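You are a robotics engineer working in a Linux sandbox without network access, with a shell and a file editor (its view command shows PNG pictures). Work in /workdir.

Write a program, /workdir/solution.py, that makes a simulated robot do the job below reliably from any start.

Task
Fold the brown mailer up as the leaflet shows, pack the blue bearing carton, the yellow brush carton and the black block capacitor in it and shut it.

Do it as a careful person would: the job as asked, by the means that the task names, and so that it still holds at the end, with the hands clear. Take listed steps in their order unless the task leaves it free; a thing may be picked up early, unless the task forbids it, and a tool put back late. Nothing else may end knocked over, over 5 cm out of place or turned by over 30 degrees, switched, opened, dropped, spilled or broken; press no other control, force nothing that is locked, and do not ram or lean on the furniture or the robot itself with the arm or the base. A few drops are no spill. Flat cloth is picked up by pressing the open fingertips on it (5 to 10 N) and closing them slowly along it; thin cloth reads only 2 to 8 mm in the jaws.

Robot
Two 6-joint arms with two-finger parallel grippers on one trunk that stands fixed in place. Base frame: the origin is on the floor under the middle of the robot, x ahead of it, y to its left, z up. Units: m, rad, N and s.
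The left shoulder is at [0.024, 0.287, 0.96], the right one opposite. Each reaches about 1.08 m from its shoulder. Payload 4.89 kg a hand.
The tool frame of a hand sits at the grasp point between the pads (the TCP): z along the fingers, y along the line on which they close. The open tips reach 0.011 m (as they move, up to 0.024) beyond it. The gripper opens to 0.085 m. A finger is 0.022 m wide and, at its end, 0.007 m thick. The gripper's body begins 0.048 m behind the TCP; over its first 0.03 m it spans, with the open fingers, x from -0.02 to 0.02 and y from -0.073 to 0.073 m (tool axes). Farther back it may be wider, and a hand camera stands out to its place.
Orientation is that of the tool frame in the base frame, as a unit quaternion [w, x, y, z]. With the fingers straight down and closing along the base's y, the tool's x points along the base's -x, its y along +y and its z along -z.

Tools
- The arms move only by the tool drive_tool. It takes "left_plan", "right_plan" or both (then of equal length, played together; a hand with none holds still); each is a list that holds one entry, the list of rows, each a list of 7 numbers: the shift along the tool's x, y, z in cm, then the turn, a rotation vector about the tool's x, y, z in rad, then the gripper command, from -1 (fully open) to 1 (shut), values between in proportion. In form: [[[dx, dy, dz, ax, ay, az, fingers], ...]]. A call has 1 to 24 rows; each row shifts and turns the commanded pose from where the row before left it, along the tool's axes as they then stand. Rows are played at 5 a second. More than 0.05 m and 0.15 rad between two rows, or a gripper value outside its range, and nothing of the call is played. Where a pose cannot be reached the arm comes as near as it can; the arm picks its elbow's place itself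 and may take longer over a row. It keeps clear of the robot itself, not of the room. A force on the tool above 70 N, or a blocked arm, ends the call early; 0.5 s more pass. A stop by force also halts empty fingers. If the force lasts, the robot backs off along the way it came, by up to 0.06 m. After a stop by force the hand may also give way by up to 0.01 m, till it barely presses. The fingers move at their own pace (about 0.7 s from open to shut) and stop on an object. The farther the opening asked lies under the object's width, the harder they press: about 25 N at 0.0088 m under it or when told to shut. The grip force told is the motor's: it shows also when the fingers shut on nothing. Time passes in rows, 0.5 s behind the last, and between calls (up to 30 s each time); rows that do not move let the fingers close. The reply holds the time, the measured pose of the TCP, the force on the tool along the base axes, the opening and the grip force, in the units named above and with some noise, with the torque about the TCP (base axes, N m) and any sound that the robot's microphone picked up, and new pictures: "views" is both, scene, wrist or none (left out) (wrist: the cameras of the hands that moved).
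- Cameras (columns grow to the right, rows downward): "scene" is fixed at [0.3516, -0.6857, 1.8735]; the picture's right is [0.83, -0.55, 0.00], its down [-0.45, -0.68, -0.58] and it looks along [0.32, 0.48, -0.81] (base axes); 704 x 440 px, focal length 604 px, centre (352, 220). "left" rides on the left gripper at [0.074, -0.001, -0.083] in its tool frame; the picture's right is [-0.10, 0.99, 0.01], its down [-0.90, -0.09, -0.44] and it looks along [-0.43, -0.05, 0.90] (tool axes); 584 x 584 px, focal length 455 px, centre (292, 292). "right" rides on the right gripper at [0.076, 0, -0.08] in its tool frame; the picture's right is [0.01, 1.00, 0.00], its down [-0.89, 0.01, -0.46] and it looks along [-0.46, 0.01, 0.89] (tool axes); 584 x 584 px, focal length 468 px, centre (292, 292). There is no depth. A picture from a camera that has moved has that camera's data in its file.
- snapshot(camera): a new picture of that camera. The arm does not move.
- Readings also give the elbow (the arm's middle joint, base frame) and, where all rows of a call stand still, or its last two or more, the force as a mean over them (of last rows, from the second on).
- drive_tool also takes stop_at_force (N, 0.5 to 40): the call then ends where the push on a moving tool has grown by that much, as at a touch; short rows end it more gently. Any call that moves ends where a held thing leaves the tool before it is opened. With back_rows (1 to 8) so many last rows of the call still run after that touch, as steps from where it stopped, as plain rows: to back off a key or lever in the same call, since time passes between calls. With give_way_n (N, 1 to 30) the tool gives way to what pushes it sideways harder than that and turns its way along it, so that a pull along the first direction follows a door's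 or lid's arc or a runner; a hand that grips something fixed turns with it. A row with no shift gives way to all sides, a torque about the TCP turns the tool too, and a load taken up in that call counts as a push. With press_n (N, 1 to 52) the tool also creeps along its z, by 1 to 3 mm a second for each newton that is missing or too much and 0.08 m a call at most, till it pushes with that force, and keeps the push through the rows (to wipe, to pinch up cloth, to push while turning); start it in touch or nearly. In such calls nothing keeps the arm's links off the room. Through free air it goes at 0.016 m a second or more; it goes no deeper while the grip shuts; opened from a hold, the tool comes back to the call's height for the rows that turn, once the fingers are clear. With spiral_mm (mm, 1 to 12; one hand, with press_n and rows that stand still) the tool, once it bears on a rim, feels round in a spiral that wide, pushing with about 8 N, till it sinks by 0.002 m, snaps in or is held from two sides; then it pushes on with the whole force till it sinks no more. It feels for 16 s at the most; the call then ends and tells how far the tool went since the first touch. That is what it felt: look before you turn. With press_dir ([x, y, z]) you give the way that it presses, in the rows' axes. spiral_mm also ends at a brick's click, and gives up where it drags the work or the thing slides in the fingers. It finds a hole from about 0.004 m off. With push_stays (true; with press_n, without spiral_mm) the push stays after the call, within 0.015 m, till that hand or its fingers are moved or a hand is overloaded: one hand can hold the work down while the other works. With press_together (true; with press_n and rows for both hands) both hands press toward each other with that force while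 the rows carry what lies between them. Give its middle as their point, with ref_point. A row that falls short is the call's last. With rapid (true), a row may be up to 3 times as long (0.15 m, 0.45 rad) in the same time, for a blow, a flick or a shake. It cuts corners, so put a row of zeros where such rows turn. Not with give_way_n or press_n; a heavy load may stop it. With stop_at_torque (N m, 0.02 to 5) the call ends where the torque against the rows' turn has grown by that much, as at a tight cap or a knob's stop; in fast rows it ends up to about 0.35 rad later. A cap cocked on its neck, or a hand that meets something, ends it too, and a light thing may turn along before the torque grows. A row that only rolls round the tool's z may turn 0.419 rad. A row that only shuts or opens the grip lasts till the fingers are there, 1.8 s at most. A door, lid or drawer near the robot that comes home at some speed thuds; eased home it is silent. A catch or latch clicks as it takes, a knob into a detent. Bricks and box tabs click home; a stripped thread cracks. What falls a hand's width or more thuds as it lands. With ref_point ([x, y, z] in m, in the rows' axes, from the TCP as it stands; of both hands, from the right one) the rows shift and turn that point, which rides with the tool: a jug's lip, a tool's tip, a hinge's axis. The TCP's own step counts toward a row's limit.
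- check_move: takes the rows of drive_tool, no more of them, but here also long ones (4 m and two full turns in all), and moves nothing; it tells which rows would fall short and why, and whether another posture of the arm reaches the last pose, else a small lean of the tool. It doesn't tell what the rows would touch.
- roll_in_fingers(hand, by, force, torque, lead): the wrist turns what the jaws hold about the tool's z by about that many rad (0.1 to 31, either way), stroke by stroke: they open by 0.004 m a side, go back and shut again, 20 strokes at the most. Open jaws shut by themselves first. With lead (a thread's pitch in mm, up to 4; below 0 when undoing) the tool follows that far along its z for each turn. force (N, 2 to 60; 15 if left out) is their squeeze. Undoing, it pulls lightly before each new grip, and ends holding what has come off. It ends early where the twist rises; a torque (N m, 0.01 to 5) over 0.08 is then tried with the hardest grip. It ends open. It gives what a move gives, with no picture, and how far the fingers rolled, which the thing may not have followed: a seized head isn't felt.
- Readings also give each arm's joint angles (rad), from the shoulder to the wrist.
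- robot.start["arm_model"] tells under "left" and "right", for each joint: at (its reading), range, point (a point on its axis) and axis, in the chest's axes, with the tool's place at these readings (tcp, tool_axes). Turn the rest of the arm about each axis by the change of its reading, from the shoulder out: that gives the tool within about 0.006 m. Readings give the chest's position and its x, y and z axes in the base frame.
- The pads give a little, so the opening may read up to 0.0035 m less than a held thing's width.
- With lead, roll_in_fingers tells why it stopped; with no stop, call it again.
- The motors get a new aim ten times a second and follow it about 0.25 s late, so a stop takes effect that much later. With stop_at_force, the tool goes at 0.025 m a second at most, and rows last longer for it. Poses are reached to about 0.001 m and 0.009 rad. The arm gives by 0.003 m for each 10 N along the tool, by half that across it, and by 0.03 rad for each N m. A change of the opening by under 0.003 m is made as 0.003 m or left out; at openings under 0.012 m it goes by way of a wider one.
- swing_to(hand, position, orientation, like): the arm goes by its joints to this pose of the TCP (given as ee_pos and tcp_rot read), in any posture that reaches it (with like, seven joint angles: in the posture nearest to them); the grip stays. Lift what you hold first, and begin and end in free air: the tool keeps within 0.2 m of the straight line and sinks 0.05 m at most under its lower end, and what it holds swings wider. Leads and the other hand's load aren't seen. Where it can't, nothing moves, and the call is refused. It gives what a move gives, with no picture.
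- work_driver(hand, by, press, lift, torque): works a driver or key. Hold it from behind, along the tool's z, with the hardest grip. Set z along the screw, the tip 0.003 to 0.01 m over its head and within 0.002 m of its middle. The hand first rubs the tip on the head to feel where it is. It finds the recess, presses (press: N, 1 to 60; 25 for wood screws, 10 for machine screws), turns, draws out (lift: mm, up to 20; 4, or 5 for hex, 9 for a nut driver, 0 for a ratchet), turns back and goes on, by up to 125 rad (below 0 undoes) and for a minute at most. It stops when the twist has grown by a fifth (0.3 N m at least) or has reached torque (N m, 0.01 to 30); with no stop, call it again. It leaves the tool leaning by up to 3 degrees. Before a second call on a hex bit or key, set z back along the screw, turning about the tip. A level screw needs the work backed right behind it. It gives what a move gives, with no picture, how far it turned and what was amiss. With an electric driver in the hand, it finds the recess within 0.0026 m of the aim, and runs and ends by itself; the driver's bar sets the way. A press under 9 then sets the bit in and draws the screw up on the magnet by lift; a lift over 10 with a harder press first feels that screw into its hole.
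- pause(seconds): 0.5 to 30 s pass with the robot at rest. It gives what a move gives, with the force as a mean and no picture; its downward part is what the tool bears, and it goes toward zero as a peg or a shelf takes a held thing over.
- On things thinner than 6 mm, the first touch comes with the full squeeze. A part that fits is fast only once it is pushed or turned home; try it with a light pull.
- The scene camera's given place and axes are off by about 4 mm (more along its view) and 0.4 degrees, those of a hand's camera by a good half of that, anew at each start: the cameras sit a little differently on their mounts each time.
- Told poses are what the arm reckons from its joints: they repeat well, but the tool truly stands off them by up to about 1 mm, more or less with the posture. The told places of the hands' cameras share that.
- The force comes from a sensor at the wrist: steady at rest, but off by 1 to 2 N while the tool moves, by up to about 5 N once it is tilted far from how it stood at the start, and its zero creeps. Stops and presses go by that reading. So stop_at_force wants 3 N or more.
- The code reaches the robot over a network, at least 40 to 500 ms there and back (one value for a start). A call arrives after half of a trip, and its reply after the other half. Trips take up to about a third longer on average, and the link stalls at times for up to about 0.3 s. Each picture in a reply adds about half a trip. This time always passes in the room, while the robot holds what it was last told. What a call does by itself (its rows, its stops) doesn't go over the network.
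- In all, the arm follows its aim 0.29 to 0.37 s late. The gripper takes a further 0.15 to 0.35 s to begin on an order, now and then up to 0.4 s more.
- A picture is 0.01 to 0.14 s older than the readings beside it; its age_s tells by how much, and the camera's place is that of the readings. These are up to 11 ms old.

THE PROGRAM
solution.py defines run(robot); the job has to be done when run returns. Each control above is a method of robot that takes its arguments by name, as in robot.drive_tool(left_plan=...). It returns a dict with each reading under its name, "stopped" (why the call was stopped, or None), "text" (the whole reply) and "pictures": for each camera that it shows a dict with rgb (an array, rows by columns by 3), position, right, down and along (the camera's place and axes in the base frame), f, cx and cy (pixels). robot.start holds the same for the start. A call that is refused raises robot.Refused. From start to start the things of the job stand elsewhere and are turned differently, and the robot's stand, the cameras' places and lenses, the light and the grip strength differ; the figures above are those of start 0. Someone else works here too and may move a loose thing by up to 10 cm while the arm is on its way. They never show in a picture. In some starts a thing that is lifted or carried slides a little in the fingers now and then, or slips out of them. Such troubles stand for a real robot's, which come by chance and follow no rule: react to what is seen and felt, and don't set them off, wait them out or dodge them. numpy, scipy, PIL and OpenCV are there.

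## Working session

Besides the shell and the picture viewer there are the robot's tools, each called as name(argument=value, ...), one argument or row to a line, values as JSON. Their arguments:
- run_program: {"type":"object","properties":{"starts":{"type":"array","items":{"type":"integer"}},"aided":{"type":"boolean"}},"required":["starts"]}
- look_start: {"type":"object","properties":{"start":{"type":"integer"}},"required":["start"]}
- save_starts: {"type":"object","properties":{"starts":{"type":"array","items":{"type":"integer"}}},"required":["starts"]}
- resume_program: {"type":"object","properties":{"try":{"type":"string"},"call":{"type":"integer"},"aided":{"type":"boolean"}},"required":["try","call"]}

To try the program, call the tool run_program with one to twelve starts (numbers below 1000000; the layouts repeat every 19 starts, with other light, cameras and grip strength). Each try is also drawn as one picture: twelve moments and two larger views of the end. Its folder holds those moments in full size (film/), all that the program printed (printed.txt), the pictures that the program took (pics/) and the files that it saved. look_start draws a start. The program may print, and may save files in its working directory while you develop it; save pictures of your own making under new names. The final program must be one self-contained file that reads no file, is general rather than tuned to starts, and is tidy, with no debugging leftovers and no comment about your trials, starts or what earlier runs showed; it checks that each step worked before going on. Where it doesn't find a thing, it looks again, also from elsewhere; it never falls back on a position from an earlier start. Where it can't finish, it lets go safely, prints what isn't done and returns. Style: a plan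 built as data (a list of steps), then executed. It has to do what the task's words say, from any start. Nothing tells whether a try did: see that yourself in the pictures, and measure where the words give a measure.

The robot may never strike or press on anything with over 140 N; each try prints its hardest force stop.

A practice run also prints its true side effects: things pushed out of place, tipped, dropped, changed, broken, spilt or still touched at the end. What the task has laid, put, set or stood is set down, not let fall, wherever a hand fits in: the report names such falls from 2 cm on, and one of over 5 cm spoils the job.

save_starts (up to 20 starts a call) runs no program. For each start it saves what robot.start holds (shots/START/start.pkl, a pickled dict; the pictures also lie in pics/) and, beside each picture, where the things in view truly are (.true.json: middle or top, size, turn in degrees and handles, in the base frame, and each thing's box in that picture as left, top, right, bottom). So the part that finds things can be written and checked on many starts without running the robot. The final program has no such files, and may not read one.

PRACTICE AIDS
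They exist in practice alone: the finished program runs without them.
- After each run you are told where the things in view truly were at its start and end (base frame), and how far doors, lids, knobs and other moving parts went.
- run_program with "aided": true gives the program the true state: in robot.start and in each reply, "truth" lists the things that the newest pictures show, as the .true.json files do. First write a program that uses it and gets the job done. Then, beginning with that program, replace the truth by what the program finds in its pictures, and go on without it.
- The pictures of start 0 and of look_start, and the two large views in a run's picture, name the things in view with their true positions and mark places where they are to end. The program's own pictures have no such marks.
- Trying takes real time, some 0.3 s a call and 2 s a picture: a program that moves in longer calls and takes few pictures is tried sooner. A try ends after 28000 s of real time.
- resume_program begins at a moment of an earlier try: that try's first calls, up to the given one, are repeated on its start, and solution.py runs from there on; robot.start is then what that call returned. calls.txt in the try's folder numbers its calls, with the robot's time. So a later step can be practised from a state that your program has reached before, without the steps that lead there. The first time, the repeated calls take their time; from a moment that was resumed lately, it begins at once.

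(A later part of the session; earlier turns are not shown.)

```bash
cd /workdir && ls && wc -l dev/p*.py
```

```text
dev
pics
runs
shots
solution.py
start0
  164 dev/p1.py
  232 dev/p2.py
  166 dev/p3.py
  181 dev/p4.py
  722 dev/p5.py
   17 dev/pan.py
 1482 total
```

```bash
cd /workdir && cat dev/p1.py dev/p4.py
```

```text
"""Fold a flat mailer into a box, pack three things in it and shut it.

Lengths are in mm and angles in degrees. Places are given in the mailer's frame:
u runs from the middle of its base toward the lid, v to the left and z up from the
table. For a hand, "out" stands for v toward its own side, so that one path serves
both hands. The plan is the list PLAN at the end of the file.
"""
import re
from collections import namedtuple

import cv2
import numpy as np
from numpy.linalg import inv, norm
from scipy.optimize import least_squares
from scipy.spatial.transform import Rotation


class Trouble(Exception):
    """The job cannot go on."""


# ---------------------------------------------------------------- geometry

def sin(angle):
    return np.sin(np.radians(angle))


def cos(angle):
    return np.cos(np.radians(angle))


def bearing(vector):
    return np.degrees(np.arctan2(vector[1], vector[0]))


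def shift(x, y, z):
    frame = np.eye(4)
    frame[:3, 3] = x, y, z
    return frame


def turn(x, y, z):
    frame = np.eye(4)
    frame[:3, :3] = cv2.Rodrigues(np.radians([float(x), y, z]))[0]
    return frame


def turn_about(pivot, rotation):
    return shift(*pivot) @ turn(*rotation) @ shift(*np.negative(pivot))


def standing(x, y, z, yaw):
    return shift(x, y, z) @ turn(0, 0, yaw)


def apply(frame, points):
    return np.asarray(points, float) @ frame[:3, :3].T + frame[:3, 3]


def rotation_between(first, second):
    """Rotation vector (rad) from one frame to another, in the axes of the first."""
    return Rotation.from_matrix(first[:3, :3].T @ second[:3, :3]).as_rotvec()


def distance(first, second):
    return norm(first[:3, 3] - second[:3, 3])


# ---------------------------------------------------------------- the mailer's shape

CARD = 2.8            # thickness
CORE = CARD / 2       # the creases lie this deep in the card
WALL_CREASE = 41.5    # |u| of the front and back walls
SIDE_CREASE = 98.4    # |v| of the side walls
EAR_CREASE = 94.9
WING_CREASE = 86.5
HEIGHT = 71.0         # of the walls, from crease to crease
LID_DEPTH = 79.4
TUCK_DEPTH = 64.0

Panel = namedtuple('Panel', 'parent pivot axis outline')


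def cut_pattern():
    """The panels of the flat blank, each with the crease that joins it to its parent."""
    def across(*half):
        return [*half, *((u, -v) for u, v in reversed(half))]

    def along(*half):
        return [*half, *((-u, v) for u, v in reversed(half))]

    def panel(parent, pivot, axis, outline, side=1):
        return Panel(parent, np.array([pivot[0], side * pivot[1], 0]), side * np.array([*axis, 0]),
                     np.array([(u, side * v, 0) for u, v in outline], float))

    panels = {
        'base': panel(None, (0, 0), (1, 0), across((-41.5, 98.4), (41.5, 98.4))),
        'front': panel('base', (-WALL_CREASE, 0), (0, 1),
                       across((-41.5, 96), (-112.7, 96), (-112.7, 10.5), (-105, 7.4), (-102, 1))),
        'back': panel('base', (WALL_CREASE, 0), (0, -1), across((41.5, 96), (112.6, 96))),
        'lid': panel('back', (112.6, 0), (0, -1), across((112.6, 88), (192, 88))),
        'tuck': panel('lid', (192, 0), (0, -1),
                      across((192, 83), (237, 83), (248, 80), (256, 72), (259, 61))),
    }
    ear = [(44.5, 94.9), (44.5, 129), (48, 132.7), (95, 132.7), (110.3, 108), (111, 94.9)]
    wing = [(115, 86.5), (118.5, 105), (127, 122), (137, 137), (149, 149.7), (159, 149.7), (167, 142),
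            (186.5, 86.5)]
    for name, side in (('left', 1), ('right', -1)):
        for part, parent, crease, outline in (
                ('front ear', 'front', EAR_CREASE, [(-u, v) for u, v in ear]),
                ('back ear', 'back', EAR_CREASE, ear),
                ('outer', 'base', SIDE_CREASE, along((43, 98.4), (43, 170.5))),
                ('rim', f'{name} outer', 169.3, along((39, 169.3), (39, 176))),
                ('inner', f'{name} rim', 176, along((39, 176), (36, 246), (9.5, 246), (9.5, 248.5))),
                ('wing', 'lid', WING_CREASE, wing)):
            panels[f'{name} {part}'] = panel(parent, (0, crease), (1, 0), outline, side)
    return panels


def edge_marks(spacing=4):
    """Points along the edges of all panels: the panel's number, the point and the edge's direction."""
    marks = []
    for number, panel in enumerate(PANELS.values()):
        for start, end in zip(panel.outline, np.roll(panel.outline, -1, 0)):
            length = norm(end - start)
            count = int(length / spacing)
            marks += [(number, start + (end - start) * (i + .5) / count, (end - start) / length)
                      for i in range(count)]
    return map(np.array, zip(*marks))


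def lies_on(panel, point):
    return cv2.pointPolygonTest(np.float32(panel.outline[:, :2]), point[:2], True) > -.1


PANELS = cut_pattern()
MARK_PANEL, MARK_POINT, MARK_DIRECTION = edge_marks()
MARK_TOUCHES = [[name for name, panel in PANELS.items() if lies_on(panel, point)] for point in MARK_POINT]


class Mailer(namedtuple('Mailer', 'frame folds')):
    """Where the mailer stands and how far each of its creases is folded."""

    def folded(self, folds):
        return Mailer(self.frame, {**self.folds, **folds})

    def moved(self, u, v, z, yaw):
        return Mailer(self.frame @ standing(u, v, z, yaw), self.folds)

    def panel_frames(self):
        frames = {None: self.frame @ shift(0, 0, CORE)}
        for name, panel in PANELS.items():
            frames[name] = frames[panel.parent] @ turn_about(panel.pivot, panel.axis * self.folds[name])
        return np.array([frames[name] for name in PANELS])


FLAT = dict.fromkeys(PANELS, 0.)


def on_panels(frames, panels, points):
    """Base-frame places of points that are given on the flat blank."""
    return np.einsum('nij,nj->ni', frames[panels, :3, :3], points) + frames[panels, :3, 3]




# ---------------------------------------------------------------- moving

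OPEN = 85
FINGER_HALF_WIDTH = 10.4
TIP_THICKNESS = 4.3
FINGERS_DOWN = np.diag([-1., 1., -1., 1.])
ROWS_PER_CALL = 24

Pose = namedtuple('Pose', 'frame width')


class Slipped(Exception):
    """What a hand held has left its fingers."""


def finger_reach(width):
    """How far the fingertips stand beyond the grasp point at this opening."""
    return np.sqrt(57.5 ** 2 - (width / 2 - 5.7) ** 2) - 33


class Hand:
    def __init__(self, job, name):
        self.job, self.name = job, name
        self.side = 1 if name == 'left' else -1
        self.shoulder = 1000 * np.array(job.robot.start['arm_model'][name]['point'][0][:2])
        self.aim = Pose(self.frame, OPEN)
        self.holds = None
        self.swung = None    # the front wall's fold and the base's pitch, while it grips that wall

    def reading(self, key):
        return np.asarray(self.job.state[f'{self.name}_{key}'], float)

    @property
    def frame(self):
        frame = shift(*1000 * self.reading('ee_pos'))
        frame[:3, :3] = Rotation.from_quat(np.roll(self.reading('tcp_rot'), -1)).as_matrix()
        return frame

    @property
    def width(self):
        return 1000 * float(self.reading('width'))

    @property
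    def grips_something(self):
        return self.width > self.aim.width + 1.2

    @property
    def other(self):
        return self.job.right if self is self.job.left else self.job.left

    def attitude(self, forward, inward, spin):
        """Fingers down, leaning forward and inward; spin takes the camera round to the outer side."""
        return turn(-self.side * inward, -forward, 0) @ turn(0, 0, -self.side * spin) @ FINGERS_DOWN

    def at(self, place, lean, width=0, point=(0, 0, 0), frame=None):
        """The pose that brings a point, given from the middle of the fingertips, to (u, out, z)."""
        u, out, z = place
        x, y, along = point
        return Pose((self.job.mailer.frame if frame is None else frame) @ shift(u, self.side * out, z)
                    @ self.attitude(*lean) @ shift(-x, self.side * y, -along - finger_reach(width)), width)

    def above(self, height, spot, lean, width):
        """The pose that has the fingertips' lowest corner at this height over the table."""
        up = self.attitude(*lean)[2]
        corner = FINGER_HALF_WIDTH * abs(up[0]) + (width / 2 + TIP_THICKNESS) * abs(up[1])
        return self.at((*spot, height + corner), lean, width)

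    def by(self, u, out, z, width=None):
        """The present aim, shifted along the mailer's axes."""
        step = self.job.mailer.frame[:3, :3] @ (u, self.side * out, z)
        return Pose(shift(*step) @ self.aim.frame, self.aim.width if width is None else width)

    def outward(self, place):
        """The level direction from the shoulder to a place."""
        away = place[:2] - self.shoulder
        return away / norm(away)

    def finger_corners(self):
        """Boxes around the fingers and the palm, which hide part of the hand's own picture."""
        inner, tip = self.width / 2 - 2, finger_reach(self.width) + 2
        boxes = [[(x, side * y, z) for x in (-14, 14) for y, z in
                  ((inner, tip), (inner + 18, tip), (inner, -50), (inner + 45, -50), (inner + 45, -30))]
                 for side in (-1, 1)]
        palm = [(x, y, -45) for x in (-20, 22) for y in (-70, 70)]
        return [apply(self.frame, box) for box in (*boxes, palm)]

    def waypoints(self, poses, step, twist):
        """The way through these poses, in rows of at most step mm and twist rad."""
        way, last = [], self.aim
        for pose in poses:
            rotation = rotation_between(last.frame, pose.frame)
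            opening = pose.width - last.width
            count = 1 + int(max(distance(last.frame, pose.frame) / step, norm(rotation) / twist,
                                abs(opening) / max(step, 3)))
            for part in np.arange(1, count + 1) / count:
                frame = (shift(*part * (pose.frame - last.frame)[:3, 3]) @ last.frame
                         @ turn(*np.degrees(part * rotation)))
                way.append(Pose(frame, last.width + opening * (part if abs(opening) > 7 else 1)))
            last = pose
        return way

    def rows(self, way):
        """The rows of drive_tool for these waypoints; the last one becomes the aim."""
        rows = []
        for pose in way:
            step = (inv(self.aim.frame) @ pose.frame)[:3, 3] / 10
            rotation = rotation_between(self.aim.frame, pose.frame)
            rows.append([float(x) for x in (*step, *rotation, 1 - 2 * np.clip(pose.width / OPEN, 0, 1))])
            self.aim = pose
        return rows

    def move(self, *poses, **options):
        return self.job.move({self: poses}, **options)

    def jaws(self, width):
        self.move(Pose(self.aim.frame, width), step=2 * OPEN)


class Job:
    """The robot, its latest readings and what is known about the work."""

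    def __init__(self, robot):
        self.robot, self.state = robot, robot.start
        self.cameras = {name: Camera(name) for name in ('scene', 'left', 'right')}
        self.hands = self.left, self.right = Hand(self, 'left'), Hand(self, 'right')
        self.mailer = self.table = None
        self.clicks = 0
        self.packed = []    # v of the things in the tray

    def hand(self, name):
        return self.left if name == 'left' else self.right

    def view(self, hand=None):
        """A new picture from a hand's camera, or else from the scene camera."""
        name = hand.name if hand else 'scene'
        picture = self.robot.snapshot(camera=name)['pictures'][name]
        return View(self.cameras[name], picture, hand.finger_corners() if hand else ())

    def look(self, *hands):
        return [self.view(), *map(self.view, hands)]

    def wait(self, seconds):
        self.state = self.robot.pause(seconds=seconds)

    def move(self, paths, step=40, twist=.14, touch=None):
        """Lead the hands through their poses together. With touch (N), tell whether that force ended it."""
        ways = {hand: hand.waypoints(poses, step, twist) for hand, poses in paths.items()}
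        count = max(map(len, ways.values()))
        ways = {hand: way + way[-1:] * (count - len(way)) for hand, way in ways.items()}
        options = {'stop_at_force': touch} if touch else {}
        done = 0
        while done < count:
            plans = {f'{hand.name}_plan': [hand.rows(way[done:done + ROWS_PER_CALL])] for hand, way in ways.items()}
            self.state = self.robot.drive_tool(**plans, **options)
            text, stopped = self.state['text'], self.state['stopped']
            self.clicks += text.count('click')
            cut_short = re.search(r'(?:stopped in|out of reach.*?) row (\d+).*', text)
            done += int(cut_short[1]) if cut_short else ROWS_PER_CALL
            due = {hand: ways[hand][:done][-1] if hand in ways else hand.aim for hand in self.hands}
            for hand in self.hands if stopped else ways if cut_short else ():
                hand.aim = Pose(hand.frame, due[hand].width)
            self.check_holds()
            if 'leant on' in text or 'was blocked' in text:
                raise Trouble('something stands in the way of an arm')
            if 'left the tool' in text:
                self.move({hand: [pose] for hand, pose in due.items()}, step=4)    # card only shifted under a finger
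            elif stopped and touch:
                return True
            elif stopped or cut_short and max(distance(hand.frame, due[hand].frame) for hand in ways) > 8:
                raise Trouble(cut_short[0] if cut_short else stopped)
            elif cut_short and done < count:
                return self.move({hand: way[done:] for hand, way in ways.items()}, step, twist, touch)
        return False

    def check_holds(self):
        for hand in self.hands:
            if hand.holds and not hand.grips_something:
                hand.holds = None
                raise Slipped()
```

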